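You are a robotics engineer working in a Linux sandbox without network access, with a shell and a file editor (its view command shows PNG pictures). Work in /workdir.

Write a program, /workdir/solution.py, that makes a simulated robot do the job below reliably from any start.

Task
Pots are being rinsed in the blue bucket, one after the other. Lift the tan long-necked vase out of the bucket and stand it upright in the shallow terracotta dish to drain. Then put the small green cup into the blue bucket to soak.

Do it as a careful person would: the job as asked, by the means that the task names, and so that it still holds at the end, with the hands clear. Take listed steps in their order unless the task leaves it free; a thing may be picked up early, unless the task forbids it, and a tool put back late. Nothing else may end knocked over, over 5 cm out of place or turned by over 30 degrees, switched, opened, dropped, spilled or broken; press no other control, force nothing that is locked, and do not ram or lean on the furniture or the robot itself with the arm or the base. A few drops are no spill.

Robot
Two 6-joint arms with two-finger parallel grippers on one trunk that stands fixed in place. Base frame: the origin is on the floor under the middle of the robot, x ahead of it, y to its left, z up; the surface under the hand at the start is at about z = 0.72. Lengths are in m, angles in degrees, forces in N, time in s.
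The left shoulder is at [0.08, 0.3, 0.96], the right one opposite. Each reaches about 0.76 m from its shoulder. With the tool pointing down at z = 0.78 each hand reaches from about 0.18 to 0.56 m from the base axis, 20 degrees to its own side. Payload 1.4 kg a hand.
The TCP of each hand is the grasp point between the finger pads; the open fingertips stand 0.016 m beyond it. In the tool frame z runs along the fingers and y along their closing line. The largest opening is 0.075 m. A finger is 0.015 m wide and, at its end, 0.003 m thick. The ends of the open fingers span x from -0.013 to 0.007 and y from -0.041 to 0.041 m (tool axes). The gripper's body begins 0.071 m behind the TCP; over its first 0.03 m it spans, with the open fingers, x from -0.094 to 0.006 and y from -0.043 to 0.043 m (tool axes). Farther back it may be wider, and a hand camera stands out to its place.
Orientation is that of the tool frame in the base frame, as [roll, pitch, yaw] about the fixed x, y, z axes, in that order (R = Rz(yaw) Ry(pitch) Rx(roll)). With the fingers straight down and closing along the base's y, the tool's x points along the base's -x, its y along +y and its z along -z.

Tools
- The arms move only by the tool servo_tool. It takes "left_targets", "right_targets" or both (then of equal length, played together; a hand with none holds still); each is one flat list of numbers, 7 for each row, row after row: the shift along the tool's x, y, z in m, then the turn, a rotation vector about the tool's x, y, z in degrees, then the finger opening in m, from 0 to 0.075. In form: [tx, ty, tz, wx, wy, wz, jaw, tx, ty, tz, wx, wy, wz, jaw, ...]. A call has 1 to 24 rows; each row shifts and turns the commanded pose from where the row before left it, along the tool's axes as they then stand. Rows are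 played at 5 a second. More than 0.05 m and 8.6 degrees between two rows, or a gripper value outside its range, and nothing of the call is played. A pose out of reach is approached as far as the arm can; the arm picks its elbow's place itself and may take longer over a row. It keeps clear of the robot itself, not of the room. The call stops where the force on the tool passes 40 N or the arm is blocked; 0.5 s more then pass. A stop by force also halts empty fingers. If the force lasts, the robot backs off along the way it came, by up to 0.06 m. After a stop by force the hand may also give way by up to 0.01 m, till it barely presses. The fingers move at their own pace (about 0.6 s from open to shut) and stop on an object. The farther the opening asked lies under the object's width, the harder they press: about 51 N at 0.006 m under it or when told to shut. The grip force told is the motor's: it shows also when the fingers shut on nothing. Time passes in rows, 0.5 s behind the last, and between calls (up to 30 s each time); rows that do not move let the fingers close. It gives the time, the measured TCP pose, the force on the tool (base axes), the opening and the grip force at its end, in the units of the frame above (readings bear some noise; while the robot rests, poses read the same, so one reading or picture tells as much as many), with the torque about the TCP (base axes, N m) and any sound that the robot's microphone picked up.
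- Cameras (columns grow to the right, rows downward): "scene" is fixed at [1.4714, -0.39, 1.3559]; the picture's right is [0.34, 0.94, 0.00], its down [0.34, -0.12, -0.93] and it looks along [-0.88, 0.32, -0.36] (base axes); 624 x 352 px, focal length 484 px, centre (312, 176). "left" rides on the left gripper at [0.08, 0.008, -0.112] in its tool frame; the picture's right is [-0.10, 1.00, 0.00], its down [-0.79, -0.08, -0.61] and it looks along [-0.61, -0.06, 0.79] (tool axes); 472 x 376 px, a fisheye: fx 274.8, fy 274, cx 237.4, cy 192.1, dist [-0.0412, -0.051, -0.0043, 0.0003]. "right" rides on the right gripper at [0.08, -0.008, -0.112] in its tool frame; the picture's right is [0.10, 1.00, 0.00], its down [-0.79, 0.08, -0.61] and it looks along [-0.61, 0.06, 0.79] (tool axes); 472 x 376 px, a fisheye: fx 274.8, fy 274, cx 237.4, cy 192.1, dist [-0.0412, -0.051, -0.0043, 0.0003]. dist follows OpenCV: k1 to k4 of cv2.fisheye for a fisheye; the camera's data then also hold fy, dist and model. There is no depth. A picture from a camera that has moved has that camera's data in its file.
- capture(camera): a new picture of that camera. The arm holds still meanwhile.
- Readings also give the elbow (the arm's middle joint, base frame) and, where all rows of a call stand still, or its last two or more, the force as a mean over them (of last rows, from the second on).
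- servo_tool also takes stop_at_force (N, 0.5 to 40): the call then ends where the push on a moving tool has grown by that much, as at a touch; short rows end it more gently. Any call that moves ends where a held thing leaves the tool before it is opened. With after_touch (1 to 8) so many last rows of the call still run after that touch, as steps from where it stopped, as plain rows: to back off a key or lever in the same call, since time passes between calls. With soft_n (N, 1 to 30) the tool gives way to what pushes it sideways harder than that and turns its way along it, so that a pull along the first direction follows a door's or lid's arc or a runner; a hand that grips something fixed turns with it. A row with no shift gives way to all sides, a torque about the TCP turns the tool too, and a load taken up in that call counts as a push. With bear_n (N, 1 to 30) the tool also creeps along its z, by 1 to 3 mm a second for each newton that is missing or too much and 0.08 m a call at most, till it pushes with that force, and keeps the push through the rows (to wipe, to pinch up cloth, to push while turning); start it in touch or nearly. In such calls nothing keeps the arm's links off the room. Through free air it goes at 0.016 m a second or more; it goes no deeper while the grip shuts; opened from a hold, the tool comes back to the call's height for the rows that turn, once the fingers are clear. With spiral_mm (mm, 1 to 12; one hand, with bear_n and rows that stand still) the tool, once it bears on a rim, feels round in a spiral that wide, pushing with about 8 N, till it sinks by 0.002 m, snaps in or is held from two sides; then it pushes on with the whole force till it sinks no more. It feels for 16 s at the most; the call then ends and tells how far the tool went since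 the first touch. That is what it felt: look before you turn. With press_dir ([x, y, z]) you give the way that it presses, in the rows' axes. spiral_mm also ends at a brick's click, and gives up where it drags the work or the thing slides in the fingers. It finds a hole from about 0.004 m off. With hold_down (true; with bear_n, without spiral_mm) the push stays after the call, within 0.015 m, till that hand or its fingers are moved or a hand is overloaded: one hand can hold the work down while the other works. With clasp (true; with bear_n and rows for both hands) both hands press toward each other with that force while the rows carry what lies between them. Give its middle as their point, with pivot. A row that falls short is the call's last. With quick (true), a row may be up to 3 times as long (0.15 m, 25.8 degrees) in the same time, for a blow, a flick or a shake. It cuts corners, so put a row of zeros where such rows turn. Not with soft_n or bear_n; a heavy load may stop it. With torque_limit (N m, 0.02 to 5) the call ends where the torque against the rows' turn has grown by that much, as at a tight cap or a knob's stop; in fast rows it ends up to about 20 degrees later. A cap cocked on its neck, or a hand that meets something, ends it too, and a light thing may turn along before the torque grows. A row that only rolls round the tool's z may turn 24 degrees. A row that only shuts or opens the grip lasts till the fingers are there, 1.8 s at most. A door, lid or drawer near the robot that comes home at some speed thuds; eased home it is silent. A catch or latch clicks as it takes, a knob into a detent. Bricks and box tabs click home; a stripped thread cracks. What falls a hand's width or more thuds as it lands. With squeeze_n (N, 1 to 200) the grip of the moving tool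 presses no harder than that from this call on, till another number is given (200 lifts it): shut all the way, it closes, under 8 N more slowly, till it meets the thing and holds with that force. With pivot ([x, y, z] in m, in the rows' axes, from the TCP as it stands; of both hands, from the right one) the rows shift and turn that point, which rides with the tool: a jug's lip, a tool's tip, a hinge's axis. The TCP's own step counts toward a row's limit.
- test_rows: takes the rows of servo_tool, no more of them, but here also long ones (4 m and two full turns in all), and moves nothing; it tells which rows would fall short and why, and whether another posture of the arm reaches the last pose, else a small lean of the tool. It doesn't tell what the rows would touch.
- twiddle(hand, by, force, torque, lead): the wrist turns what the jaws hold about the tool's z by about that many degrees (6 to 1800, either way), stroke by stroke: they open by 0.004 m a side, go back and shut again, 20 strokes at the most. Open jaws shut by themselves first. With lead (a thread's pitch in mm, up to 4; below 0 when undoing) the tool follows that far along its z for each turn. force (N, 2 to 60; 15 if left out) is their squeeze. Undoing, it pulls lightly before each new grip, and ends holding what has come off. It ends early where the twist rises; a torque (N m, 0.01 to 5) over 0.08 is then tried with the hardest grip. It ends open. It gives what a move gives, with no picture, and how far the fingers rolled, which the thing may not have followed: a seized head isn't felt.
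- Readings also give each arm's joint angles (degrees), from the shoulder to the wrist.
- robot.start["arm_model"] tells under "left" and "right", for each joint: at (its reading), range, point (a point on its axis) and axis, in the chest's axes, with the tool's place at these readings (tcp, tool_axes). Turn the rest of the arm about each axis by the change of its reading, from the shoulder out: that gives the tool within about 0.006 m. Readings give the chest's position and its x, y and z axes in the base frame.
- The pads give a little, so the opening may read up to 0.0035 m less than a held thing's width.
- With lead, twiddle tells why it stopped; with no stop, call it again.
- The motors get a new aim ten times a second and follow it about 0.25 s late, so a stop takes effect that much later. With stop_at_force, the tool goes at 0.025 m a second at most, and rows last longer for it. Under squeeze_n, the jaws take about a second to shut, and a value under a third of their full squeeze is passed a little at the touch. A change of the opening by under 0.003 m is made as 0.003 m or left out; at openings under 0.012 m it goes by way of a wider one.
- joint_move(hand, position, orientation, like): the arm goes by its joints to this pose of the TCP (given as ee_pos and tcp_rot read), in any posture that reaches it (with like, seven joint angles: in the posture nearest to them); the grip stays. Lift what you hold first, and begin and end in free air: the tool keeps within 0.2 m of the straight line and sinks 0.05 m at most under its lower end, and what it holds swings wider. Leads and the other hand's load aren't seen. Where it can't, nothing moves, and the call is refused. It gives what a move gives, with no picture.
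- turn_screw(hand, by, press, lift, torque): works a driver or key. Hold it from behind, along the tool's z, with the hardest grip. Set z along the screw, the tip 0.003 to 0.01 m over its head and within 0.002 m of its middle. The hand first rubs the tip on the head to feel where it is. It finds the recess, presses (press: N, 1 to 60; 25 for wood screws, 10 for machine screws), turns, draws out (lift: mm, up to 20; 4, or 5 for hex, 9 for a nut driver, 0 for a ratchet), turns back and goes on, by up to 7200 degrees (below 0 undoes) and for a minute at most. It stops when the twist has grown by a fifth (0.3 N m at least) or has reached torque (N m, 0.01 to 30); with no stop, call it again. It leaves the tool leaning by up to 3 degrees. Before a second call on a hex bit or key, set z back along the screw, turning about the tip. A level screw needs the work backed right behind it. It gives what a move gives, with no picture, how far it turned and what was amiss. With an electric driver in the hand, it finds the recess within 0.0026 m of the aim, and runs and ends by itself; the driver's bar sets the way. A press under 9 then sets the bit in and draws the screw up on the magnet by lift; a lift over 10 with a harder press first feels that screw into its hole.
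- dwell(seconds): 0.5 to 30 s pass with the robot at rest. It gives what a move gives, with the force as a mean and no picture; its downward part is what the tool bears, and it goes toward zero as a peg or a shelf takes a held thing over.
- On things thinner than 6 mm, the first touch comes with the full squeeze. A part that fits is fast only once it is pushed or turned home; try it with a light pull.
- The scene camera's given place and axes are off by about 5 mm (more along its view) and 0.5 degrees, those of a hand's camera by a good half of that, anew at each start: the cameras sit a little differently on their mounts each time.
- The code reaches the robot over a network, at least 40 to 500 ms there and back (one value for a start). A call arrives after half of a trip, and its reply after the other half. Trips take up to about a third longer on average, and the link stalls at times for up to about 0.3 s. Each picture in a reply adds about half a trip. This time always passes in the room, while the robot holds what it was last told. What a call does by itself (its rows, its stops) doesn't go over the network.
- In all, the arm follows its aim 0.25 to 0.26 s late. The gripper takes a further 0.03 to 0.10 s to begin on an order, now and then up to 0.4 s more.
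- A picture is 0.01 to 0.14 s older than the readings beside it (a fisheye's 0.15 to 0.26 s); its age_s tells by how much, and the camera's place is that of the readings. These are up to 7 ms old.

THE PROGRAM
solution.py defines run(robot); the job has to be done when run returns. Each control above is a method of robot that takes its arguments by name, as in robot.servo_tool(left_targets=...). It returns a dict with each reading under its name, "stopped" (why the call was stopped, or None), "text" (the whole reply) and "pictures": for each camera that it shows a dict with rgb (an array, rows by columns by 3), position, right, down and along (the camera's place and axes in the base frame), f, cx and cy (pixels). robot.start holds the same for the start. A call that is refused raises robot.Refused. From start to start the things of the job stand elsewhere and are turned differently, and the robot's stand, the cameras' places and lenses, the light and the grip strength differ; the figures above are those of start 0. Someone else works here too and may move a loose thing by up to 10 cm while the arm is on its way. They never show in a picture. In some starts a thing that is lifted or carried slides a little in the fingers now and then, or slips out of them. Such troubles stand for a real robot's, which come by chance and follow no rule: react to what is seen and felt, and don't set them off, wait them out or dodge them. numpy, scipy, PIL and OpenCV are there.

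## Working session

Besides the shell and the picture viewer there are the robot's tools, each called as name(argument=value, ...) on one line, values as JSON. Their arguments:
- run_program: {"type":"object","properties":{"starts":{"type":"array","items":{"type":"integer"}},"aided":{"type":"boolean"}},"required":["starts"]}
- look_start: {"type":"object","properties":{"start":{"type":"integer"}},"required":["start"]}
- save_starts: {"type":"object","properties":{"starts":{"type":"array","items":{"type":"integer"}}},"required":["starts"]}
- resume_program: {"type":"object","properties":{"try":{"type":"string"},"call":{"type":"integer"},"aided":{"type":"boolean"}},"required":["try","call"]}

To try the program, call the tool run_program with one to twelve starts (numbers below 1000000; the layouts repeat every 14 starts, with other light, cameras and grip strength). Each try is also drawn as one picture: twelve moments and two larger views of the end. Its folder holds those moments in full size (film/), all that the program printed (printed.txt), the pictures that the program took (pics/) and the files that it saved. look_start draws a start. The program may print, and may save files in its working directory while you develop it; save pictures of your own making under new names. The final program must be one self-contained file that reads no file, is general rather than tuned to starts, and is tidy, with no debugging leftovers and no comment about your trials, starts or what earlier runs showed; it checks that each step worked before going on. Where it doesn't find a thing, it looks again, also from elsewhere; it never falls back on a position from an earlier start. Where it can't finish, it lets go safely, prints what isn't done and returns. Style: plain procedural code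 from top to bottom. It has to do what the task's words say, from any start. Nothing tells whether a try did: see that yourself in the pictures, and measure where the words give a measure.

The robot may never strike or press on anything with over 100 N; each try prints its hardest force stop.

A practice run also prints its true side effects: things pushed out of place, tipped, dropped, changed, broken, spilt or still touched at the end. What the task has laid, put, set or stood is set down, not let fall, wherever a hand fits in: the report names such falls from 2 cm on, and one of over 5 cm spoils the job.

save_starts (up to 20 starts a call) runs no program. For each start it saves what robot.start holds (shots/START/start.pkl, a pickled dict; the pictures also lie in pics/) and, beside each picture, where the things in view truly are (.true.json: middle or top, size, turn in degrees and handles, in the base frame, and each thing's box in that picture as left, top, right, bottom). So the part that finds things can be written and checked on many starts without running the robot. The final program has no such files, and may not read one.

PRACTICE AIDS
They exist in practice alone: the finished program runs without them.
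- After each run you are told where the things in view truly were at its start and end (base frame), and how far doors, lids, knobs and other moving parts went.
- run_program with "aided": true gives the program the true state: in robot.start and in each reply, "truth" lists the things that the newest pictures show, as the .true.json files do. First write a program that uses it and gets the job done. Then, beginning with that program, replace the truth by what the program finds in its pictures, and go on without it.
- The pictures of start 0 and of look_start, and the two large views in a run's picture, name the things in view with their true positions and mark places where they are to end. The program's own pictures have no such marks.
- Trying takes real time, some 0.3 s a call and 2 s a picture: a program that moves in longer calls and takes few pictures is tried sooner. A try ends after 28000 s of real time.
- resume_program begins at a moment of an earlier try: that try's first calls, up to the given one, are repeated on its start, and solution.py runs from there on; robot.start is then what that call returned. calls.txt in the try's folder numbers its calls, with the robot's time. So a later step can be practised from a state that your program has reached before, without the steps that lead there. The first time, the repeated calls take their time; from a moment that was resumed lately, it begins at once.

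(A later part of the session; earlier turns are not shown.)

run_program(starts=[51,52,53,54,55,56,57,58,59,60,61,62])

```text
start 51: the program ran to its end; ended at 175 s after 137 calls; force stops 0; side effects: none; picture: runs/039_start51/film.png
truly, at the start (base frame, m): long-necked vase middle [0.442, -0.032, 0.829], turned -90.0 degrees; terracotta dish middle [0.571, 0.198, 0.74], turned -57.0 degrees; green cup middle [0.612, -0.182, 0.751], turned 45.0 degrees; small slop tub middle [0.442, -0.03, 0.795], turned -90.0 degrees; wooden rib middle [0.425, -0.449, 0.723], turned -90.0 degrees; rubber kidney rib middle [0.621, -0.282, 0.723], turned -110.0 degrees; wooden modeling stick middle [0.587, -0.44, 0.724], turned -85.0 degrees; water pail middle [0.728, 0.358, 0.907], turned -90.0 degrees; banding wheel head middle [0.722, -0.47, 0.796], turned to -0.0 degrees (shut 0.0, open 360.0); banding wheel middle [0.722, -0.47, 0.749], turned -90.0 degrees; throwing sponge middle [0.68, -0.04, 0.732]; wheel speed knob middle [0.722, 0.565, 0.836], turned to 0.0 degrees (shut 0.0, open 200.0)
truly, at the end (base frame, m): long-necked vase middle [0.56, 0.194, 0.831], turned -60.0 degrees; terracotta dish middle [0.571, 0.198, 0.74], turned -57.0 degrees; green cup middle [0.457, -0.013, 0.755], turned 66.0 degrees; small slop tub middle [0.441, -0.025, 0.795], turned -90.0 degrees; wooden rib middle [0.425, -0.449, 0.723], turned -90.0 degrees; wooden modeling stick middle [0.587, -0.44, 0.724], turned -85.0 degrees; water pail middle [0.728, 0.358, 0.907], turned -90.0 degrees
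truly, parts that move: banding wheel head turns from 0 (shut) to 360 (open) degrees: -0 at the start, -0 to -0 on the way, -0 at the end; wheel speed knob turns from 0 (shut) to 200 (open) degrees: 0 at the start, 0 to 0 on the way, 0 at the end; mister trigger turns from 0 (shut) to 20 (open) degrees: -0 at the start, -0 to -0 on the way, -0 at the end
Done.

start 52: the program ran to its end; ended at 320 s after 206 calls; force stops 0; side effects: none; picture: runs/039_start52/film.png
truly, at the start (base frame, m): long-necked vase middle [0.416, -0.032, 0.829], turned -90.0 degrees; terracotta dish middle [0.499, 0.264, 0.74], turned -53.0 degrees; green cup middle [0.564, -0.145, 0.751], turned 74.0 degrees; small slop tub middle [0.416, -0.03, 0.795], turned -90.0 degrees; wooden rib middle [0.399, -0.449, 0.723], turned -90.0 degrees; rubber kidney rib middle [0.595, -0.282, 0.723], turned -110.0 degrees; wooden modeling stick middle [0.561, -0.44, 0.724], turned -85.0 degrees; water pail middle [0.678, 0.358, 0.907], turned -90.0 degrees; banding wheel head middle [0.696, -0.47, 0.796], turned to -0.0 degrees (shut 0.0, open 360.0); banding wheel middle [0.696, -0.47, 0.749], turned -90.0 degrees; throwing sponge middle [0.63, -0.04, 0.732]; wheel speed knob middle [0.672, 0.565, 0.836], turned to 0.0 degrees (shut 0.0, open 200.0); small porcelain lump middle [0.75, 0.101, 0.75]; wheel direction switch middle [0.653, 0.647, 0.828], turned to 14.0 degrees (shut 14.0, open -14.0)
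truly, at the end (base frame, m): long-necked vase middle [0.491, 0.261, 0.831], turned -52.0 degrees; terracotta dish middle [0.499, 0.264, 0.74], turned -53.0 degrees; small slop tub middle [0.42, -0.03, 0.795], turned -91.0 degrees; wooden rib middle [0.399, -0.449, 0.723], turned -90.0 degrees; wooden modeling stick middle [0.561, -0.44, 0.724], turned -85.0 degrees; water pail middle [0.678, 0.358, 0.907], turned -90.0 degrees; rubber kidney rib middle [0.595, -0.282, 0.723], turned -110.0 degrees
truly, parts that move: banding wheel head turns from 0 (shut) to 360 (open) degrees: -0 at the start, -0 to -0 on the way, -0 at the end; wheel speed knob turns from 0 (shut) to 200 (open) degrees: 0 at the start, 0 to 0 on the way, 0 at the end; wheel direction switch turns from 14 (shut) to -14 (open) degrees: 14 at the start, 14 to 14 on the way, 14 at the end; clay scale tare button slides from 0 (shut) to 2 (open) mm: -0 at the start, -0 to -0 on the way, -0 at the end
Done.

start 53: the program ran to its end; ended at 161 s after 127 calls; force stops 0; side effects: none; picture: runs/039_start53/film.png
truly, at the start (base frame, m): long-necked vase middle [0.45, -0.035, 0.829], turned -90.0 degrees; terracotta dish middle [0.489, 0.305, 0.74], turned 57.0 degrees; green cup middle [0.568, -0.155, 0.751], turned -172.0 degrees; small slop tub middle [0.45, -0.033, 0.795], turned -90.0 degrees; wooden rib middle [0.433, -0.452, 0.723], turned -90.0 degrees; water pail middle [0.678, 0.308, 0.907], turned -90.0 degrees; rubber kidney rib middle [0.629, -0.285, 0.723], turned -110.0 degrees; wooden modeling stick middle [0.595, -0.443, 0.724], turned -85.0 degrees; throwing sponge middle [0.63, -0.09, 0.732]; wheel speed knob middle [0.672, 0.515, 0.836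], turned to 0.0 degrees (shut 0.0, open 200.0); banding wheel head middle [0.73, -0.473, 0.796], turned to -0.0 degrees (shut 0.0, open 360.0); wheel direction switch middle [0.653, 0.597, 0.828], turned to 14.0 degrees (shut 14.0, open -14.0); banding wheel middle [0.73, -0.473, 0.749], turned -90.0 degrees; wheel power switch middle [0.638, 0.656, 0.828], turned to 14.0 degrees (shut 14.0, open -14.0)
truly, at the end (base frame, m): long-necked vase middle [0.49, 0.304, 0.831], turned -46.0 degrees; terracotta dish middle [0.489, 0.305, 0.74], turned 57.0 degrees; small slop tub middle [0.453, -0.03, 0.795], turned -93.0 degrees; wooden rib middle [0.433, -0.452, 0.723], turned -90.0 degrees; water pail middle [0.678, 0.308, 0.907], turned -90.0 degrees; wooden modeling stick middle [0.595, -0.443, 0.724], turned -85.0 degrees; wheel speed knob middle [0.672, 0.515, 0.836], turned to 0.0 degrees (shut 0.0, open 200.0)
truly, parts that move: wheel speed knob turns from 0 (shut) to 200 (open) degrees: 0 at the start, 0 to 0 on the way, 0 at the end; banding wheel head turns from 0 (shut) to 360 (open) degrees: -0 at the start, -0 to -0 on the way, -0 at the end; wheel direction switch turns from 14 (shut) to -14 (open) degrees: 14 at the start, 14 to 14 on the way, 14 at the end; wheel power switch turns from 14 (shut) to -14 (open) degrees: 14 at the start, 14 to 14 on the way, 14 at the end
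Done.

start 54: the program ran to its end; ended at 330 s after 216 calls; force stops 0; side effects: spilled 4 ml or g; something was spilt; picture: runs/039_start54/film.png
truly, at the start (base frame, m): long-necked vase middle [0.5, 0.02, 0.829], turned -90.0 degrees; terracotta dish middle [0.519, 0.24, 0.74], turned -163.0 degrees; green cup middle [0.609, -0.227, 0.751], turned 95.0 degrees; small slop tub middle [0.5, 0.022, 0.795], turned -90.0 degrees; wooden rib middle [0.483, -0.397, 0.723], turned -90.0 degrees; wooden modeling stick middle [0.645, -0.388, 0.724], turned -85.0 degrees; rubber kidney rib middle [0.679, -0.23, 0.723], turned -110.0 degrees; water pail middle [0.728, 0.358, 0.907], turned -90.0 degrees; banding wheel head middle [0.78, -0.418, 0.796], turned to -0.0 degrees (shut 0.0, open 360.0); throwing sponge middle [0.68, -0.04, 0.732]; wheel speed knob middle [0.722, 0.565, 0.836], turned to 0.0 degrees (shut 0.0, open 200.0); banding wheel middle [0.78, -0.418, 0.749], turned -90.0 degrees
truly, at the end (base frame, m): long-necked vase middle [0.528, 0.251, 0.831], turned -44.0 degrees; terracotta dish middle [0.519, 0.24, 0.74], turned -163.0 degrees; green cup middle [0.515, 0.045, 0.755], turned 99.0 degrees; small slop tub middle [0.494, 0.033, 0.795], turned -96.0 degrees; wooden rib middle [0.483, -0.397, 0.723], turned -90.0 degrees; water pail middle [0.728, 0.358, 0.907], turned -90.0 degrees
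truly, parts that move: banding wheel head turns from 0 (shut) to 360 (open) degrees: -0 at the start, -0 to -0 on the way, -0 at the end; wheel speed knob turns from 0 (shut) to 200 (open) degrees: 0 at the start, 0 to 0 on the way, 0 at the end; wheel direction switch turns from 14 (shut) to -14 (open) degrees: 14 at the start, 14 to 14 on the way, 14 at the end; mister trigger turns from 0 (shut) to 20 (open) degrees: -0 at the start, -0 to -0 on the way, -0 at the end
Done.

start 55: the program ran to its end; ended at 239 s after 147 calls; force stops 0; side effects: none; picture: runs/039_start55/film.png
truly, at the start (base frame, m): long-necked vase middle [0.5, -0.01, 0.829], turned -90.0 degrees; terracotta dish middle [0.595, 0.199, 0.74], turned -97.0 degrees; green cup middle [0.618, -0.117, 0.751], turned -3.0 degrees; small slop tub middle [0.5, -0.008, 0.795], turned -90.0 degrees; wooden rib middle [0.483, -0.427, 0.723], turned -90.0 degrees; wooden modeling stick middle [0.645, -0.418, 0.724], turned -85.0 degrees; rubber kidney rib middle [0.679, -0.26, 0.723], turned -110.0 degrees; water pail middle [0.728, 0.358, 0.907], turned -90.0 degrees; throwing sponge middle [0.68, -0.04, 0.732]; banding wheel head middle [0.78, -0.448, 0.796], turned to -0.0 degrees (shut 0.0, open 360.0); wheel speed knob middle [0.722, 0.565, 0.836], turned to 0.0 degrees (shut 0.0, open 200.0); banding wheel middle [0.78, -0.448, 0.749], turned -90.0 degrees
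truly, at the end (base frame, m): long-necked vase middle [0.596, 0.199, 0.831], turned -66.0 degrees; terracotta dish middle [0.595, 0.199, 0.74], turned -97.0 degrees; green cup middle [0.618, -0.117, 0.751], turned -3.0 degrees; small slop tub middle [0.5, -0.008, 0.795], turned -90.0 degrees; wooden rib middle [0.483, -0.427, 0.723], turned -90.0 degrees
truly, parts that move: banding wheel head turns from 0 (shut) to 360 (open) degrees: -0 at the start, -0 to -0 on the way, -0 at the end; wheel speed knob turns from 0 (shut) to 200 (open) degrees: 0 at the start, 0 to 0 on the way, 0 at the end
Not done: the vase stands in the dish, but the cup is not seen in the bucket.

start 56: the program ran to its end; ended at 232 s after 132 calls; force stops 0; side effects: none; picture: runs/039_start56/film.png
truly, at the start (base frame, m): long-necked vase middle [0.439, -0.032, 0.829], turned -90.0 degrees; terracotta dish middle [0.471, 0.285, 0.74], turned -75.0 degrees; green cup middle [0.608, -0.14, 0.751], turned -13.0 degrees; small slop tub middle [0.439, -0.03, 0.795], turned -90.0 degrees; wooden rib middle [0.422, -0.449, 0.723], turned -90.0 degrees; rubber kidney rib middle [0.618, -0.282, 0.723], turned -110.0 degrees; wooden modeling stick middle [0.584, -0.44, 0.724], turned -85.0 degrees; water pail middle [0.728, 0.358, 0.907], turned -90.0 degrees; banding wheel head middle [0.719, -0.47, 0.796], turned to -0.0 degrees (shut 0.0, open 360.0); banding wheel middle [0.719, -0.47, 0.749], turned -90.0 degrees; throwing sponge middle [0.68, -0.04, 0.732]; wheel speed knob middle [0.722, 0.565, 0.836], turned to 0.0 degrees (shut 0.0, open 200.0)
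truly, at the end (base frame, m): long-necked vase middle [0.475, 0.289, 0.831], turned -50.0 degrees; terracotta dish middle [0.471, 0.285, 0.74], turned -75.0 degrees; green cup middle [0.453, -0.02, 0.755], turned 10.0 degrees; small slop tub middle [0.444, -0.024, 0.795], turned -96.0 degrees; wooden rib middle [0.422, -0.449, 0.723], turned -90.0 degrees; wooden modeling stick middle [0.584, -0.44, 0.724], turned -85.0 degrees; rubber kidney rib middle [0.618, -0.282, 0.723], turned -110.0 degrees; water pail middle [0.728, 0.358, 0.907], turned -90.0 degrees
truly, parts that move: banding wheel head turns from 0 (shut) to 360 (open) degrees: -0 at the start, -0 to -0 on the way, -0 at the end; wheel speed knob turns from 0 (shut) to 200 (open) degrees: 0 at the start, 0 to 0 on the way, 0 at the end; wheel direction switch turns from 14 (shut) to -14 (open) degrees: 14 at the start, 14 to 14 on the way, 14 at the end
Done.

start 57: the program ran to its end; ended at 275 s after 194 calls; force stops 0; side effects: spilled 5 ml or g; something was spilt; picture: runs/039_start57/film.png
truly, at the start (base frame, m): long-necked vase middle [0.45, -0.001, 0.829], turned -90.0 degrees; terracotta dish middle [0.416, 0.343, 0.74], turned -22.0 degrees; green cup middle [0.641, -0.112, 0.751], turned -72.0 degrees; small slop tub middle [0.45, 0.001, 0.795], turned -90.0 degrees; wooden rib middle [0.433, -0.418, 0.723], turned -90.0 degrees; wooden modeling stick middle [0.595, -0.409, 0.724], turned -85.0 degrees; rubber kidney rib middle [0.629, -0.251, 0.723], turned -110.0 degrees; water pail middle [0.678, 0.358, 0.907], turned -90.0 degrees; banding wheel head middle [0.73, -0.439, 0.796], turned to -0.0 degrees (shut 0.0, open 360.0); throwing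 sponge middle [0.63, -0.04, 0.732]; wheel speed knob middle [0.672, 0.565, 0.836], turned to 0.0 degrees (shut 0.0, open 200.0); banding wheel middle [0.73, -0.439, 0.749], turned -90.0 degrees; small porcelain lump middle [0.75, 0.101, 0.75]; wheel direction switch middle [0.653, 0.647, 0.828], turned to 14.0 degrees (shut 14.0, open -14.0)
truly, at the end (base frame, m): long-necked vase middle [0.428, 0.353, 0.831], turned -40.0 degrees; terracotta dish middle [0.416, 0.343, 0.74], turned -22.0 degrees; green cup middle [0.458, 0.007, 0.755], turned -96.0 degrees; small slop tub middle [0.438, -0.006, 0.795], turned -78.0 degrees; wooden rib middle [0.433, -0.418, 0.723], turned -90.0 degrees; water pail middle [0.678, 0.358, 0.907], turned -90.0 degrees; wooden modeling stick middle [0.595, -0.409, 0.724], turned -85.0 degrees
truly, parts that move: banding wheel head turns from 0 (shut) to 360 (open) degrees: -0 at the start, -0 to -0 on the way, -0 at the end; wheel speed knob turns from 0 (shut) to 200 (open) degrees: 0 at the start, 0 to 0 on the way, 0 at the end; wheel direction switch turns from 14 (shut) to -14 (open) degrees: 14 at the start, 14 to 14 on the way, 14 at the end; wheel power switch turns from 14 (shut) to -14 (open) degrees: 14 at the start, 14 to 14 on the way, 14 at the end
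Done.

start 58: the program ran to its end; ended at 196 s after 129 calls; force stops 0; side effects: none; picture: runs/039_start58/film.png
truly, at the start (base frame, m): long-necked vase middle [0.45, 0.017, 0.829], turned -90.0 degrees; terracotta dish middle [0.404, 0.234, 0.74], turned -30.0 degrees; green cup middle [0.583, -0.138, 0.751], turned -8.0 degrees; small slop tub middle [0.45, 0.019, 0.795], turned -90.0 degrees; wooden rib middle [0.433, -0.4, 0.723], turned -90.0 degrees; wooden modeling stick middle [0.595, -0.391, 0.724], turned -85.0 degrees; water pail middle [0.678, 0.358, 0.907], turned -90.0 degrees; rubber kidney rib middle [0.629, -0.233, 0.723], turned -110.0 degrees; banding wheel head middle [0.73, -0.421, 0.796], turned to -0.0 degrees (shut 0.0, open 360.0); wheel speed knob middle [0.672, 0.565, 0.836], turned to 0.0 degrees (shut 0.0, open 200.0); throwing sponge middle [0.63, -0.04, 0.732]; banding wheel middle [0.73, -0.421, 0.749], turned -90.0 degrees; small porcelain lump middle [0.75, 0.101, 0.75]; wheel direction switch middle [0.653, 0.647, 0.828], turned to 14.0 degrees (shut 14.0, open -14.0)
truly, at the end (base frame, m): long-necked vase middle [0.403, 0.24, 0.831], turned -64.0 degrees; terracotta dish middle [0.404, 0.234, 0.74], turned -29.0 degrees; small slop tub middle [0.454, 0.024, 0.795], turned -92.0 degrees; wooden rib middle [0.433, -0.4, 0.723], turned -90.0 degrees; water pail middle [0.678, 0.358, 0.907], turned -90.0 degrees; wooden modeling stick middle [0.595, -0.391, 0.724], turned -85.0 degrees
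truly, parts that move: banding wheel head turns from 0 (shut) to 360 (open) degrees: -0 at the start, -0 to -0 on the way, -0 at the end; wheel speed knob turns from 0 (shut) to 200 (open) degrees: 0 at the start, 0 to 0 on the way, 0 at the end; wheel direction switch turns from 14 (shut) to -14 (open) degrees: 14 at the start, 14 to 14 on the way, 14 at the end
Done.

start 59: the program ran to its end; ended at 174 s after 141 calls; force stops 0; side effects: none; picture: runs/039_start59/film.png
truly, at the start (base frame, m): long-necked vase middle [0.55, 0.07, 0.829], turned -90.0 degrees; terracotta dish middle [0.606, 0.384, 0.74], turned 15.0 degrees; green cup middle [0.651, -0.124, 0.751], turned 56.0 degrees; small slop tub middle [0.55, 0.072, 0.795], turned -90.0 degrees; wooden rib middle [0.533, -0.347, 0.723], turned -90.0 degrees; wooden modeling stick middle [0.695, -0.338, 0.724], turned -85.0 degrees; rubber kidney rib middle [0.729, -0.18, 0.723], turned -110.0 degrees; water pail middle [0.778, 0.408, 0.907], turned -90.0 degrees; banding wheel head middle [0.83, -0.368, 0.796], turned to -0.0 degrees (shut 0.0, open 360.0)
truly, at the end (base frame, m): long-necked vase middle [0.607, 0.394, 0.831], turned -55.0 degrees; terracotta dish middle [0.606, 0.384, 0.74], turned 15.0 degrees; small slop tub middle [0.549, 0.071, 0.795], turned -90.0 degrees; wooden rib middle [0.533, -0.347, 0.723], turned -90.0 degrees
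truly, parts that move: banding wheel head turns from 0 (shut) to 360 (open) degrees: -0 at the start, -0 to -0 on the way, -0 at the end; wheel speed knob turns from 0 (shut) to 200 (open) degrees: 0 at the start, 0 to 0 on the way, 0 at the end; wheel direction switch turns from 14 (shut) to -14 (open) degrees: 14 at the start, 14 to 14 on the way, 14 at the end; wheel power switch turns from 14 (shut) to -14 (open) degrees: 14 at the start, 14 to 14 on the way, 14 at the end; mister trigger turns from 0 (shut) to 20 (open) degrees: -0 at the start, -0 to -0 on the way, -0 at the end
Done.

start 60: the program ran to its end; ended at 214 s after 130 calls; force stops 0; side effects: none; picture: runs/039_start60/film.png
truly, at the start (base frame, m): long-necked vase middle [0.55, 0.01, 0.829], turned -90.0 degrees; terracotta dish middle [0.491, 0.226, 0.74], turned -75.0 degrees; green cup middle [0.689, -0.122, 0.751], turned 138.0 degrees; small slop tub middle [0.55, 0.012, 0.795], turned -90.0 degrees; wooden rib middle [0.533, -0.407, 0.723], turned -90.0 degrees; wooden modeling stick middle [0.695, -0.398, 0.724], turned -85.0 degrees; rubber kidney rib middle [0.729, -0.24, 0.723], turned -110.0 degrees; water pail middle [0.778, 0.358, 0.907], turned -90.0 degrees; throwing sponge middle [0.73, -0.04, 0.732]
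truly, at the end (base frame, m): long-necked vase middle [0.49, 0.239, 0.831], turned -66.0 degrees; terracotta dish middle [0.491, 0.226, 0.74], turned -75.0 degrees; small slop tub middle [0.551, 0.014, 0.795], turned -89.0 degrees; wooden rib middle [0.533, -0.407, 0.723], turned -90.0 degrees
truly, parts that move: wheel speed knob turns from 0 (shut) to 200 (open) degrees: 0 at the start, 0 to 0 on the way, 0 at the end; banding wheel head turns from 0 (shut) to 360 (open) degrees: -0 at the start, -0 to -0 on the way, -0 at the end
Done.

start 61: the program ran to its end; ended at 293 s after 198 calls; force stops 0; side effects: none; picture: runs/039_start61/film.png
truly, at the start (base frame, m): long-necked vase middle [0.433, -0.082, 0.829], turned -90.0 degrees; terracotta dish middle [0.481, 0.129, 0.74], turned 19.0 degrees; green cup middle [0.603, -0.163, 0.751], turned -121.0 degrees; small slop tub middle [0.433, -0.08, 0.795], turned -90.0 degrees; wooden rib middle [0.416, -0.499, 0.723], turned -90.0 degrees; rubber kidney rib middle [0.612, -0.332, 0.723], turned -110.0 degrees; wooden modeling stick middle [0.578, -0.49, 0.724], turned -85.0 degrees; water pail middle [0.728, 0.308, 0.907], turned -90.0 degrees; throwing sponge middle [0.68, -0.09, 0.732]; banding wheel head middle [0.713, -0.52, 0.796], turned to -0.0 degrees (shut 0.0, open 360.0); wheel speed knob middle [0.722, 0.515, 0.836], turned to 0.0 degrees (shut 0.0, open 200.0); banding wheel middle [0.713, -0.52, 0.749], turned -90.0 degrees; wheel direction switch middle [0.703, 0.597, 0.828], turned to 14.0 degrees (shut 14.0, open -14.0)
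truly, at the end (base frame, m): long-necked vase middle [0.486, 0.128, 0.831], turned -67.0 degrees; terracotta dish middle [0.481, 0.129, 0.74], turned 19.0 degrees; green cup middle [0.448, -0.064, 0.748], turned -58.0 degrees; small slop tub middle [0.431, -0.074, 0.795], turned -92.0 degrees; wooden rib middle [0.416, -0.499, 0.723], turned -90.0 degrees; wooden modeling stick middle [0.578, -0.49, 0.724], turned -85.0 degrees; rubber kidney rib middle [0.612, -0.332, 0.723], turned -110.0 degrees
truly, parts that move: banding wheel head turns from 0 (shut) to 360 (open) degrees: -0 at the start, -0 to -0 on the way, -0 at the end; wheel speed knob turns from 0 (shut) to 200 (open) degrees: 0 at the start, 0 to 0 on the way, 0 at the end; wheel direction switch turns from 14 (shut) to -14 (open) degrees: 14 at the start, 14 to 14 on the way, 14 at the end
Done.

start 62: the program ran to its end; ended at 245 s after 150 calls; force stops 0; side effects: none; picture: runs/039_start62/film.png
truly, at the start (base frame, m): long-necked vase middle [0.5, 0.01, 0.829], turned -90.0 degrees; terracotta dish middle [0.475, 0.401, 0.74], turned -107.0 degrees; green cup middle [0.604, -0.227, 0.751], turned 82.0 degrees; small slop tub middle [0.5, 0.012, 0.795], turned -90.0 degrees; wooden rib middle [0.483, -0.407, 0.723], turned -90.0 degrees; wooden modeling stick middle [0.645, -0.398, 0.724], turned -85.0 degrees; rubber kidney rib middle [0.679, -0.24, 0.723], turned -110.0 degrees; water pail middle [0.728, 0.358, 0.907], turned -90.0 degrees; banding wheel head middle [0.78, -0.428, 0.796], turned to -0.0 degrees (shut 0.0, open 360.0); throwing sponge middle [0.68, -0.04, 0.732]; wheel speed knob middle [0.722, 0.565, 0.836], turned to 0.0 degrees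 (shut 0.0, open 200.0); banding wheel middle [0.78, -0.428, 0.749], turned -90.0 degrees
truly, at the end (base frame, m): long-necked vase middle [0.472, 0.399, 0.831], turned -42.0 degrees; terracotta dish middle [0.475, 0.401, 0.74], turned -107.0 degrees; green cup middle [0.521, 0.026, 0.755], turned 119.0 degrees; small slop tub middle [0.504, 0.015, 0.795], turned -95.0 degrees; wooden rib middle [0.483, -0.407, 0.723], turned -90.0 degrees
truly, parts that move: banding wheel head turns from 0 (shut) to 360 (open) degrees: -0 at the start, -0 to -0 on the way, -0 at the end; wheel speed knob turns from 0 (shut) to 200 (open) degrees: 0 at the start, 0 to 0 on the way, 0 at the end; wheel direction switch turns from 14 (shut) to -14 (open) degrees: 14 at the start, 14 to 14 on the way, 14 at the end; wheel power switch turns from 14 (shut) to -14 (open) degrees: 14 at the start, 14 to 14 on the way, 14 at the end; mister trigger turns from 0 (shut) to 20 (open) degrees: -0 at the start, -0 to -0 on the way, -0 at the end
Done.
```

```bash
cd /workdir; dev/tr 039_start54 130 | head -150
```

```text
start
 find DISH: [0.524 0.242 0.72 ] err ax [ 0. -0.] e0.66 f1.00 d3.7
 => locate (array([0.524, 0.242, 0.72 ]), array([ 0., -0., 1.]))
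 find BUCKET: [0.506 0.026 0.721] err ax [-0. 0.] e0.71 f0.86 d3.4
 find NECK: [0.52 0.032 0.725] err ax [-9. -4.5] e0.89 f0.98 d5.5
 find NECK: [0.51 0.032 0.725] err ax [-4.8 -4.3] e0.89 f0.98 d5.5
 find NECK: [0.533 0.031 0.727] err ax [-17.3 -4.7] e0.92 f0.95 d5.6
 => find_neck_in (array([0.519, 0.03 , 0.723]), array([-0.22, -0.08, 0.97]))
 => find_vase (array([0.519, 0.03 , 0.723]), array([-0.22, -0.08, 0.97]))
 => locate (array([0.519, 0.03 , 0.723]), array([-0.22, -0.08, 0.97]))
 3 6.4 view/travel l 0.398 0.304 0.998 lag 1 -1 2 o0.0750 Fz-4
 4 8.5 view/travel/settle l 0.396 0.258 1.001 lag -0 -1 1 o0.0750 Fz2
 find DISH: [0.527 0.235 0.735] err ax [-2.8 0.7] e1.00 f1.00 d3.4
 => level_by [0.514 0.238 0.729]
 find DISH: [0.525 0.242 0.72 ] err ax [ 0. -0.] e0.65 f1.00 d3.7
 7 11.8 view/travel/settle l 0.432 0.083 1.002 lag 0 -2 -1 o0.0750 Fz-2
 find BUCKET: [0.491 0.018 0.729] err ax [ 0.9 -0.1] e0.84 f0.61 d1.8
 find NECK: [0.494 0.016 0.735] err ax [-0.5 0.1] e1.00 f0.99 d4.8
 find NECK: [0.481 0.027 0.736] err ax [ 3.4 -3.3] e0.97 f0.99 d5.3
 find NECK: [0.47 0.036 0.737] err ax [ 8.5 -7.4] e0.87 f0.99 d7.1
 => find_neck_in (array([0.491, 0.019, 0.736]), array([ 0.01, -0.02, 1. ]))
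 => find_vase (array([0.491, 0.019, 0.736]), array([ 0.01, -0.02, 1. ]))
 9 15.1 grasp_vase/grasp/travel/settle l 0.420 0.064 0.997 lag -2 -1 3 o0.0750 Fz1
 find NECK: [0.495 0.014 0.736] err ax [-0.5 -0.3] e0.99 f0.99 d4.9
 11 18.0 grasp_vase/grasp/settle l 0.451 0.041 0.945 lag -2 -1 -7 o0.0750 Fz2
 12 19.1 grasp_vase/grasp/settle l 0.449 0.042 0.931 lag 1 -2 -1 o0.0750 Fz-0
 13 20.2 grasp_vase/grasp/settle l 0.450 0.041 0.933 lag 2 -2 1 o0.0750 Fz-0
 find NECK: [0.49 0.017 0.736] err ax [ 0.2 -0.4] e0.89 f0.99 d4.2
 15 22.5 grasp_vase/grasp/settle l 0.490 0.016 0.918 lag 3 -2 -1 o0.0750 Fz-0
 find NECK: [0.497 0.015 0.736] err ax [-0.9 -0. ] e0.95 f1.00 d2.2
 17 27.3 grasp_vase/grasp/shut_jaw l 0.491 0.015 0.918 lag 2 -2 -1 o0.0357 Fz1
 18 28.8 grasp_vase/grasp/shut_jaw l 0.491 0.015 0.918 lag 2 -2 -1 o0.0352 Fz0
 => grasp True
 19 29.9 lift/climb l 0.491 0.016 0.919 lag 2 -2 6 o0.0352 Fz-3
 20 31.1 lift/climb l 0.489 0.017 0.920 lag 3 -3 13 o0.0352 Fz-3
 21 32.2 lift/climb l 0.489 0.018 0.924 lag 5 -5 18 o0.0352 Fz-3
 22 33.3 lift/climb l 0.489 0.017 0.927 lag 7 -6 23 o0.0352 Fz-6
 23 34.5 lift/climb l 0.489 0.017 0.928 lag 9 -7 29 o0.0352 Fz-6
 24 35.7 lift/climb l 0.490 0.017 0.932 lag 9 -8 34 o0.0352 Fz-5
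 25 37.2 lift/climb l 0.489 0.017 0.946 lag 11 -9 45 o0.0352 Fz-7
 grip VASE len 0.1838 
 27 39.1 lift/climb l 0.499 0.010 1.006 lag 3 -3 10 o0.0000 Fz-2 STOP stopped in row 4 (left hand): the held thing left the tool; 
 => lift False
 28 41.1 let_go/set_jaw l 0.498 0.010 1.005 lag 1 -0 1 o0.0750 Fz0
 29 43.6 let_go l 0.467 0.032 1.087 lag -1 -0 10 o0.0750 Fz-2
 find DISH: [0.525 0.242 0.72 ] err ax [ 0. -0.] e0.66 f1.00 d3.7
 => locate (array([0.525, 0.242, 0.72 ]), array([ 0., -0., 1.]))
 find BUCKET: [0.504 0.028 0.72 ] err ax [-0. 0.] e0.70 f0.82 d3.5
 find NECK: [0.507 0.022 0.725] err ax [8.2 5.9] e0.66 f0.99 d6.6
 find NECK: NONE
 find NECK: NONE
 => find_neck_in (array([0.492, 0.022, 0.728]), array([0.23, 0.1 , 0.97]))
 find VASE: NONE
 => find_vase (array([0.492, 0.022, 0.728]), array([0.23, 0.1 , 0.97]))
 => locate (array([0.492, 0.022, 0.728]), array([0.23, 0.1 , 0.97]))
 32 52.6 view/travel/settle l 0.403 0.255 1.014 lag -2 1 -5 o0.0750 Fz0
 33 53.7 view/travel/settle l 0.396 0.259 1.000 lag -2 0 -5 o0.0750 Fz1
 find DISH: [0.515 0.24 0.728] err ax [-0.4 0.2] e1.00 f1.00 d3.3
 => level_by [0.513 0.241 0.727]
 find DISH: [0.525 0.242 0.72 ] err ax [ 0. -0.] e0.68 f1.00 d3.7
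 36 57.4 view/travel/settle l 0.405 0.080 0.997 lag 0 -2 -2 o0.0750 Fz-1
 find BUCKET: [0.483 0.02 0.729] err ax [1.1 0.3] e0.89 f0.65 d1.9
 find NECK: NONE
 find NECK: NONE
 find NECK: NONE
 => find_neck_in None
 find VASE: NONE
 => find_vase None
 find DISH: [0.525 0.242 0.72 ] err ax [ 0. -0.] e0.69 f1.00 d3.7
 => locate (array([0.525, 0.242, 0.72 ]), array([ 0., -0., 1.]))
 find BUCKET: [0.504 0.028 0.72 ] err ax [-0. 0.] e0.71 f0.84 d3.5
 find NECK: NONE
 find NECK: [0.515 0.022 0.725] err ax [8.3 5.8] e0.65 f0.98 d6.3
 find NECK: NONE
 => find_neck_in (array([0.49 , 0.023, 0.731]), array([0.29, 0.1 , 0.95]))
 find VASE: NONE
 => find_vase (array([0.49 , 0.023, 0.731]), array([0.29, 0.1 , 0.95]))
 => locate (array([0.49 , 0.023, 0.731]), array([0.29, 0.1 , 0.95]))
 40 67.4 view/travel/settle l 0.402 0.221 0.997 lag -3 2 1 o0.0750 Fz3
 find DISH: [0.512 0.233 0.727] err ax [0.1 0.6] e1.00 f1.00 d3.2
 => level_by [0.512 0.236 0.727]
 find DISH: [0.525 0.242 0.72 ] err ax [ 0. -0.] e0.66 f1.00 d3.7
 43 71.0 view/travel/settle l 0.392 0.058 1.001 lag -0 -2 0 o0.0750 Fz-2
 find BUCKET: [0.481 0.017 0.729] err ax [1.8 0.4] e0.89 f0.65 d1.7
 find NECK: NONE
 find NECK: NONE
 find NECK: NONE
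 => find_neck_in None
 find VASE: NONE
 => find_vase None
 find DISH: [0.525 0.242 0.72 ] err ax [ 0. -0.] e0.69 f1.00 d3.7
 => locate (array([0.525, 0.242, 0.72 ]), array([ 0., -0., 1.]))
 find BUCKET: [0.504 0.028 0.72 ] err ax [-0. 0.] e0.72 f0.84 d3.5
 find NECK: [0.5 0.023 0.725] err ax [8.4 5.6] e0.62 f0.99 d6.7
 find NECK: NONE
 find NECK: NONE
 => find_neck_in (array([0.495, 0.022, 0.726]), array([0.18, 0.1 , 0.98]))
 find VASE: NONE
 => find_vase (array([0.495, 0.022, 0.726]), array([0.18, 0.1 , 0.98]))
 => locate (array([0.495, 0.022, 0.726]), array([0.18, 0.1 , 0.98]))
 47 81.2 view/travel/settle l 0.403 0.288 0.997 lag 1 1 3 o0.0750 Fz-3
 find DISH: [0.517 0.25 0.727] err ax [-0.6 -0.9] e1.00 f1.00 d3.3
 => level_by [0.514 0.246 0.727]
 find DISH: [0.525 0.242 0.72 ] err ax [ 0. -0.] e0.73 f1.00 d3.7
 50 84.9 view/travel/settle l 0.428 0.097 1.004 lag 1 -1 -1 o0.0750 Fz-4
 find BUCKET: [0.489 0.026 0.727] err ax [-0.2 -0.4] e0.80 f0.64 d2.1
 find NECK: [0.514 0.027 0.748] err ax [-25.7 4.1] e0.66 f0.99 d4.7
 find NECK: [0.514 0.025 0.749] err ax [-25.7 4.9] e0.64 f0.99 d4.7
 find NECK: NONE
 => find_neck_in (array([0.508, 0.021, 0.746]), array([-0.41, 0.11, 0.9 ]))
 find VASE: NONE
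 => find_vase (array([0.508, 0.021, 0.746]), array([-0.41, 0.11, 0.9 ]))
 52 89.9 right_vase/grasp_vase/grasp/travel/settle l 0.375 0.107 0.992 lag -3 -2 1 o0.0750 Fz1
 find NECK: [0.511 0.024 0.751] err ax [-25.3 5.9] e0.86 f0.96 d4.7
 54 92.7 right_vase/grasp_vase/grasp/settle l 0.397 0.079 0.937 lag -3 -1 -4 o0.0750 Fz2
 55 93.9 right_vase/grasp_vase/grasp/settle l 0.396 0.079 0.931 lag -2 -0 -4 o0.0750 Fz1
 find NECK: [0.507 0.027 0.748] err ax [-24.4 3.4] e0.94 f0.91 d3.9
 57 96.4 right_vase/grasp_vase/grasp/settle l 0.428 0.039 0.906 lag 1 -2 1 o0.0750 Fz-0
 58 97.5 right_vase/grasp_vase/grasp/settle l 0.430 0.038 0.908 lag 1 -2 3 o0.0750 Fz-0
 find NECK: [0.51 0.014 0.751] err ax [-25.2 6.8] e0.90 f0.82 d2.7
 60 102.4 right_vase/grasp_vase/grasp/shut_jaw l 0.432 0.037 0.911 lag -1 -1 -1 o0.0357 Fz0
 61 103.9 right_vase/grasp_vase/grasp/shut_jaw l 0.432 0.037 0.912 lag -1 -1 -1 o0.0352 Fz-0
 => grasp True
 62 109.1 right_vase/settle l 0.483 0.025 0.920 lag 0 -3 3 o0.0352 Fz-2
 63 110.2 right_vase/settle l 0.484 0.026 0.920 lag 1 -5 7 o0.0352 Fz-2
 64 111.9 right_vase/let_go/set_jaw l 0.484 0.024 0.922 lag 1 -3 4 o0.0750 Fz-1
 65 114.4 right_vase/let_go l 0.462 0.055 1.008 lag 0 -0 9 o0.0750 Fz-4
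 find DISH: [0.525 0.242 0.72 ] err ax [ 0. -0.] e0.68 f1.00 d3.7
 => locate (array([0.525, 0.242, 0.72 ]), array([ 0., -0., 1.]))
 find BUCKET: [0.5 0.029 0.72 ] err ax [-0. 0.] e0.68 f0.84 d3.5
 find NECK: [0.5 0.028 0.725] err ax [-4.6 0.1] e0.88 f0.96 d5.6
 find NECK: [0.51 0.027 0.725] err ax [-9. 0.3] e0.89 f0.96 d5.6
 find NECK: [0.533 0.039 0.733] err ax [-30.6 -5. ] e0.80 f0.94 d5.7
 => find_neck_in (array([0.507, 0.029, 0.725]), array([-0.12, -0. , 0.99]))
 => find_vase (array([0.507, 0.029, 0.725]), array([-0.12, -0. , 0.99]))
 => locate (array([0.507, 0.029, 0.725]), array([-0.12, -0. , 0.99]))
 68 121.8 view/travel/settle l 0.403 0.202 1.008 lag 2 2 -0 o0.0750 Fz-2
 69 123.0 view/travel/settle l 0.404 0.202 1.005 lag -1 2 -5 o0.0750 Fz1
 find DISH: [0.512 0.224 0.724] err ax [-0.1 1.7] e1.00 f1.00 d3.4
 => level_by [0.512 0.233 0.725]
 find DISH: [0.525 0.243 0.72 ] err ax [ 0. -0.] e0.69 f1.00 d3.7
 72 126.6 view/travel/settle l 0.408 0.044 0.997 lag -0 -3 -2 o0.0750 Fz-3
 find BUCKET: [0.478 0.015 0.729] err ax [1.8 0.7] e0.81 f0.61 d1.7
 find NECK: [0.476 0.014 0.734] err ax [0. 2.] e0.98 f0.99 d4.3
 find NECK: [0.466 0.015 0.735] err ax [3. 1.6] e0.98 f0.99 d4.5
 find NECK: [0.491 0.009 0.734] err ax [-4.2 3.3] e0.93 f0.99 d4.3
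 => find_neck_in (array([0.481, 0.014, 0.734]), array([-0.03, 0.03, 1. ]))
 => find_vase (array([0.481, 0.014, 0.734]), array([-0.03, 0.03, 1. ]))
 74 130.7 grasp_vase/grasp/travel/settle l 0.388 0.031 0.994 lag 0 0 3 o0.0750 Fz1
 find NECK: [0.476 0.014 0.734] err ax [0.5 1.9] e1.00 f0.99 d5.2
```

```bash
cd /workdir; dev/tr 039_start57 130 | head -130
```

```text
start
 find DISH: [0.415 0.354 0.72 ] err ax [ 0. -0.] e0.88 f1.00 d4.8
 => locate (array([0.415, 0.354, 0.72 ]), array([ 0., -0., 1.]))
 find BUCKET: [0.452 0.009 0.72 ] err ax [-0. -0.] e0.85 f0.80 d3.8
 find NECK: [0.46 0.01 0.724] err ax [-4.6 -0.2] e0.97 f0.98 d6.1
 find NECK: [0.482 0.003 0.727] err ax [-17.4 4.5] e0.97 f0.93 d6.3
 find NECK: [0.447 0.008 0.724] err ax [-0. -0.] e0.96 f0.98 d6.1
 => find_neck_in (array([0.455, 0.01 , 0.724]), array([-0.05, -0. , 1. ]))
 => find_vase (array([0.455, 0.01 , 0.724]), array([-0.05, -0. , 1. ]))
 => locate (array([0.455, 0.01 , 0.724]), array([-0.05, -0. , 1. ]))
 3 6.1 view/travel l 0.396 0.296 0.996 lag 1 1 4 o0.0750 Fz-2
 4 8.2 view/travel/settle l 0.288 0.333 1.005 lag -2 2 -1 o0.0750 Fz2
 find DISH: [0.411 0.341 0.716] err ax [0.5 1.2] e1.00 f1.00 d3.6
 => level_by [0.413 0.347 0.718]
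 find DISH: [0.416 0.354 0.721] err ax [ 0. -0.] e0.91 f1.00 d4.9
 7 12.3 view/travel/settle l 0.377 0.074 1.000 lag -2 -2 -1 o0.0750 Fz-2
 find BUCKET: [0.443 0.005 0.717] err ax [ 2.1 -0.8] e0.85 f0.61 d1.9
 find NECK: [0.435 0.014 0.726] err ax [ 4. -3.6] e0.97 f1.00 d5.9
 find NECK: [0.447 0.002 0.725] err ax [0.4 0.1] e0.99 f0.99 d5.3
 find NECK: [0.429 0.018 0.726] err ax [ 6.7 -5.4] e0.91 f0.99 d6.5
 => find_neck_in (array([0.444, 0.005, 0.725]), array([ 0.02, -0.01, 1. ]))
 => find_vase (array([0.444, 0.005, 0.725]), array([ 0.02, -0.01, 1. ]))
 9 15.5 grasp_vase/grasp/travel/settle l 0.377 0.057 0.987 lag -2 -1 2 o0.0750 Fz1
 find NECK: [ 0.448 -0.002 0.723] err ax [0.1 0.6] e0.99 f0.99 d5.1
 11 18.4 grasp_vase/grasp/settle l 0.410 0.029 0.930 lag -3 0 -5 o0.0750 Fz1
 12 19.5 grasp_vase/grasp/settle l 0.409 0.031 0.922 lag -3 -0 -4 o0.0750 Fz2
 find NECK: [ 0.45 -0.004 0.72 ] err ax [1.2 0.7] e0.98 f0.99 d4.0
 14 21.9 grasp_vase/grasp/settle l 0.450 -0.001 0.897 lag 1 -1 -0 o0.0750 Fz0
 15 23.0 grasp_vase/grasp/settle l 0.455 -0.003 0.902 lag -0 -1 -2 o0.0750 Fz1
 find NECK: [ 0.453 -0.007 0.721] err ax [0.4 1.2] e0.99 f0.99 d2.0
 17 28.1 grasp_vase/grasp/shut_jaw l 0.456 -0.003 0.902 lag -1 -0 -2 o0.0357 Fz0
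 18 29.6 grasp_vase/grasp/shut_jaw l 0.456 -0.003 0.902 lag -1 -0 -2 o0.0351 Fz2
 => grasp True
 19 30.7 lift/climb l 0.455 -0.003 0.903 lag -0 -0 5 o0.0351 Fz-2
 20 31.8 lift/climb l 0.456 -0.003 0.904 lag 0 -0 11 o0.0351 Fz-3
 21 32.9 lift/climb l 0.455 -0.002 0.908 lag 1 -1 16 o0.0351 Fz-3
 22 34.0 lift/climb l 0.454 -0.001 0.912 lag 3 -3 20 o0.0351 Fz-4
 23 35.1 lift/climb l 0.454 -0.001 0.915 lag 6 -5 25 o0.0351 Fz-5
 24 36.6 lift/climb l 0.454 -0.001 0.940 lag 7 -7 25 o0.0364 Fz-4
 grip VASE len 0.1817 NOFIT?
 26 38.4 lift/climb l 0.454 -0.001 0.952 lag 9 -9 38 o0.0363 Fz-6
 grip VASE len 0.1826 NOFIT?
 28 40.2 lift/climb l 0.453 -0.002 0.972 lag 12 -10 44 o0.0363 Fz-7
 grip VASE len 0.1824 NOFIT?
 30 42.0 lift/climb l 0.456 -0.003 0.997 lag 11 -9 44 o0.0363 Fz-7
 grip VASE len 0.1816 NOFIT?
 32 43.8 lift/climb l 0.458 -0.004 1.019 lag 9 -8 47 o0.0363 Fz-6
 grip VASE len 0.1816 NOFIT?
 34 45.7 lift/climb l 0.458 -0.004 1.044 lag 7 -7 47 o0.0363 Fz-7
 grip VASE len 0.1817 NOFIT?
 36 47.5 lift/climb l 0.464 -0.009 1.109 lag -1 -2 7 o0.0000 Fz-0 STOP stopped in row 4 (left hand): the held thing left the tool;
 => lift False
 37 49.4 let_go/set_jaw l 0.464 -0.009 1.108 lag 0 -0 1 o0.0750 Fz-1
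 38 51.9 let_go l 0.432 0.017 1.201 lag 0 -1 -2 o0.0750 Fz-4
 find DISH: [0.415 0.354 0.72 ] err ax [ 0. -0.] e0.88 f1.00 d4.8
 => locate (array([0.415, 0.354, 0.72 ]), array([ 0., -0., 1.]))
 find BUCKET: [ 0.442 -0.005 0.721] err ax [-0. -0.] e0.86 f0.79 d3.8
 find NECK: [ 0.424 -0.022 0.73 ] err ax [20.4 13.1] e0.62 f0.95 d7.3
 find NECK: [ 0.415 -0.016 0.731] err ax [23.6 10.5] e0.65 f0.94 d7.1
 find NECK: [ 0.434 -0.031 0.73 ] err ax [16.6 16.8] e0.63 f0.96 d7.2
 => find_neck_in (array([ 0.42 , -0.015, 0.728]), array([0.39, 0.18, 0.9 ]))
 find VASE: NONE
 => find_vase (array([ 0.42 , -0.015, 0.728]), array([0.39, 0.18, 0.9 ]))
 => locate (array([ 0.42 , -0.015, 0.728]), array([0.39, 0.18, 0.9 ]))
 41 60.8 view/travel/settle l 0.290 0.334 1.000 lag -3 -0 -2 o0.0750 Fz2
 find DISH: [0.413 0.346 0.718] err ax [0.2 0.4] e1.00 f1.00 d3.5
 => level_by [0.414 0.348 0.718]
 find DISH: [0.416 0.354 0.721] err ax [ 0. -0.] e0.91 f1.00 d4.8
 44 65.0 view/travel/settle l 0.343 0.056 0.997 lag -1 -3 1 o0.0750 Fz-2
 find BUCKET: [ 0.433 -0.008 0.719] err ax [ 1.4 -0.5] e0.77 f0.65 d2.2
 find NECK: [ 0.433 -0.03 0.743] err ax [ 1.6 26.3] e0.84 f0.99 d7.2
 find NECK: [ 0.427 -0.038 0.741] err ax [ 6. 27.9] e0.80 f1.00 d7.3
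 find NECK: [ 0.436 -0.034 0.742] err ax [ 1.7 27.1] e0.85 f0.99 d7.1
 => find_neck_in (array([ 0.432, -0.027, 0.739]), array([0.05, 0.44, 0.9 ]))
 => find_vase (array([ 0.432, -0.027, 0.739]), array([0.05, 0.44, 0.9 ]))
 46 69.2 right_vase/grasp_vase/grasp/travel/settle l 0.374 0.109 0.986 lag -0 0 2 o0.0750 Fz2
 find NECK: [ 0.441 -0.038 0.739] err ax [ 2.4 27.7] e0.91 f0.99 d5.6
 48 72.0 right_vase/grasp_vase/grasp/settle l 0.412 0.083 0.924 lag -2 0 -5 o0.0750 Fz2
 49 73.1 right_vase/grasp_vase/grasp/settle l 0.411 0.082 0.917 lag -2 1 -6 o0.0750 Fz1
 find NECK: [ 0.437 -0.04 0.737] err ax [ 5. 27.4] e0.92 f0.92 d4.3
 51 75.5 right_vase/grasp_vase/grasp/settle l 0.448 0.049 0.887 lag 3 -2 1 o0.0750 Fz1
 52 76.5 right_vase/grasp_vase/grasp/settle l 0.454 0.044 0.895 lag 1 -1 0 o0.0750 Fz-0
 find NECK: [ 0.437 -0.043 0.737] err ax [ 4.8 27.1] e0.78 f0.91 d2.9
 54 80.9 right_vase/grasp_vase/grasp/shut_jaw l 0.454 0.043 0.896 lag 1 1 -1 o0.0370 Fz0
 55 82.4 right_vase/grasp_vase/grasp/shut_jaw l 0.453 0.041 0.897 lag 2 3 -2 o0.0344 Fz-1
 => grasp True
 56 87.9 right_vase/settle l 0.444 -0.011 0.906 lag 5 0 2 o0.0344 Fz-1
 57 89.0 right_vase/settle l 0.444 -0.012 0.908 lag 7 -3 4 o0.0344 Fz-2
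 58 90.9 right_vase/let_go/set_jaw l 0.446 -0.014 0.910 lag 5 -1 1 o0.0743 Fz-1
 59 93.3 right_vase/let_go l 0.416 0.003 0.992 lag -1 0 10 o0.0743 Fz-3
 find DISH: [0.416 0.354 0.72 ] err ax [ 0. -0.] e0.91 f1.00 d4.8
 => locate (array([0.416, 0.354, 0.72 ]), array([ 0., -0., 1.]))
 find BUCKET: [ 0.443 -0.005 0.72 ] err ax [-0. -0.] e0.92 f0.80 d3.8
 find NECK: [ 0.456 -0.008 0.725] err ax [-9.4 3.8] e0.92 f0.97 d6.2
 find NECK: [ 0.463 -0.014 0.726] err ax [-14.3 6.9] e0.94 f0.95 d6.3
 find NECK: [ 0.475 -0.012 0.732] err ax [-27.9 10.5] e0.91 f0.97 d6.3
 => find_neck_in (array([ 0.45 , -0.009, 0.724]), array([-0.13, 0.07, 0.99]))
 => find_vase (array([ 0.45 , -0.009, 0.724]), array([-0.13, 0.07, 0.99]))
 => locate (array([ 0.45 , -0.009, 0.724]), array([-0.13, 0.07, 0.99]))
 62 100.5 view/travel/settle l 0.301 0.303 1.008 lag -1 1 1 o0.0743 Fz1
 63 101.5 view/travel/settle l 0.297 0.302 1.004 lag -2 1 -3 o0.0743 Fz1
 find DISH: [0.412 0.35 0.718] err ax [ 0.3 -0.5] e1.00 f1.00 d3.5
 => level_by [0.413 0.348 0.719]
 find DISH: [0.415 0.354 0.721] err ax [ 0. -0.] e0.90 f1.00 d4.8
 66 105.7 view/travel/settle l 0.357 0.037 0.996 lag 1 -4 1 o0.0743 Fz-3
 find BUCKET: [ 0.436 -0.009 0.717] err ax [ 1.6 -1. ] e0.84 f0.60 d2.0
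 find NECK: [ 0.433 -0.004 0.726] err ax [-0.5 -0.1] e0.98 f1.00 d4.9
 find NECK: [ 0.423 -0. 0.727] err ax [ 2.4 -1.3] e0.96 f1.00 d5.1
 find NECK: [ 0.448 -0.013 0.727] err ax [-4.9 2.4] e0.95 f0.99 d4.8
 => find_neck_in (array([ 0.44 , -0.012, 0.727]), array([-0.05, 0.04, 1. ]))
 => find_vase (array([ 0.44 , -0.012, 0.727]), array([-0.05, 0.04, 1. ]))
 68 110.2 grasp_vase/grasp/travel/settle l 0.349 0.028 0.991 lag 0 1 3 o0.0743 Fz2
 find NECK: [ 0.434 -0.008 0.724] err ax [0. 0.3] e0.85 f0.99 d5.1
 70 113.1 grasp_vase/grasp/settle l 0.386 0.013 0.930 lag 2 3 -4 o0.0743 Fz2
 71 114.1 grasp_vase/grasp/settle l 0.389 0.014 0.922 lag 1 3 -2 o0.0743 Fz2
 find NECK: [ 0.438 -0.011 0.72 ] err ax [0.2 0.9] e1.00 f0.98 d4.4
 73 116.6 grasp_vase/grasp/settle l 0.436 -0.004 0.898 lag 4 -1 -0 o0.0743 Fz-1
 74 117.7 grasp_vase/grasp/settle l 0.440 -0.009 0.903 lag 3 -0 -3 o0.0743 Fz1
 75 118.8 grasp_vase/grasp/settle l 0.440 -0.009 0.902 lag 1 1 -5 o0.0743 Fz1
 find NECK: [ 0.441 -0.014 0.72 ] err ax [-1. 1.4] e0.90 f1.00 d2.5
 77 123.6 grasp_vase/grasp/shut_jaw l 0.440 -0.009 0.902 lag 1 1 -5 o0.0354 Fz2
 78 125.1 grasp_vase/grasp/shut_jaw l 0.440 -0.009 0.902 lag 1 1 -5 o0.0349 Fz1
 => grasp True
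 79 126.2 lift/climb l 0.440 -0.010 0.903 lag 1 1 2 o0.0349 Fz-2
 80 127.3 lift/climb l 0.440 -0.011 0.906 lag 1 2 7 o0.0349 Fz-4
 81 128.4 lift/climb l 0.438 -0.008 0.909 lag 4 1 12 o0.0349 Fz-6
 82 129.5 lift/climb l 0.435 -0.006 0.908 lag 8 -2 21 o0.0349 Fz-4
 83 130.8 lift/climb l 0.435 -0.005 0.908 lag 12 -6 30 o0.0349 Fz-4
 84 132.1 lift/climb l 0.437 -0.007 0.912 lag 15 -8 34 o0.0349 Fz-5
 85 133.2 lift/climb l 0.438 -0.008 0.915 lag 16 -9 39 o0.0349 Fz-6
```

```bash
cd /workdir; ls runs/039_start57/pics | head -30; python3 - <<'E'
from PIL import Image
import glob
fs=sorted(glob.glob('/workdir/runs/039_start57/pics/*left.png'))
print(fs[:16])
E
sed -n 15,40p runs/039_start57/calls.txt | cut -c1-250
```

```text
000_left.json
000_left.png
000_right.json
000_right.png
000_scene.json
000_scene.png
001_scene.json
001_scene.png
002_scene.json
002_scene.png
006_left.json
006_left.png
007_scene.json
007_scene.png
009_left.json
009_left.png
012_left.json
012_left.png
015_left.json
015_left.png
019_left.json
019_left.png
030_left.json
030_left.png
032_left.json
032_left.png
035_left.json
035_left.png
037_left.json
037_left.png
['/workdir/runs/039_start57/pics/000_left.png', '/workdir/runs/039_start57/pics/006_left.png', '/workdir/runs/039_start57/pics/009_left.png', '/workdir/runs/039_start57/pics/012_left.png', '/workdir/runs/039_start57/pics/015_left.png', '/workdir/runs/039_start57/pics/019_left.png', '/workdir/runs/039_start57/pics/030_left.png', '/workdir/runs/039_start57/pics/032_left.png', '/workdir/runs/039_start57/pics/035_left.png', '/workdir/runs/039_start57/pics/037_left.png', '/workdir/runs/039_start57/pics/039_left.png', '/workdir/runs/039_start57/pics/042_left.png', '/workdir/runs/039_start57/pics/051_left.png', '/workdir/runs/039_start57/pics/054_left.png',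 '/workdir/runs/039_start57/pics/057_left.png', '/workdir/runs/039_start57/pics/060_left.png']
15 23.0 s servo_tool
16 23.1 s capture
17 28.1 s servo_tool
18 29.6 s servo_tool
19 30.7 s servo_tool
20 31.8 s servo_tool
21 32.9 s servo_tool
22 34.0 s servo_tool
23 35.1 s servo_tool
24 36.6 s servo_tool
25 36.8 s capture
26 38.4 s servo_tool
27 38.6 s capture
28 40.2 s servo_tool
29 40.3 s capture
30 42.0 s servo_tool
31 42.2 s capture
32 43.8 s servo_tool
33 44.0 s capture
34 45.7 s servo_tool
35 45.9 s capture
36 47.5 s servo_tool
37 49.4 s servo_tool
38 51.9 s servo_tool
39 52.0 s capture
40 52.9 s capture
```

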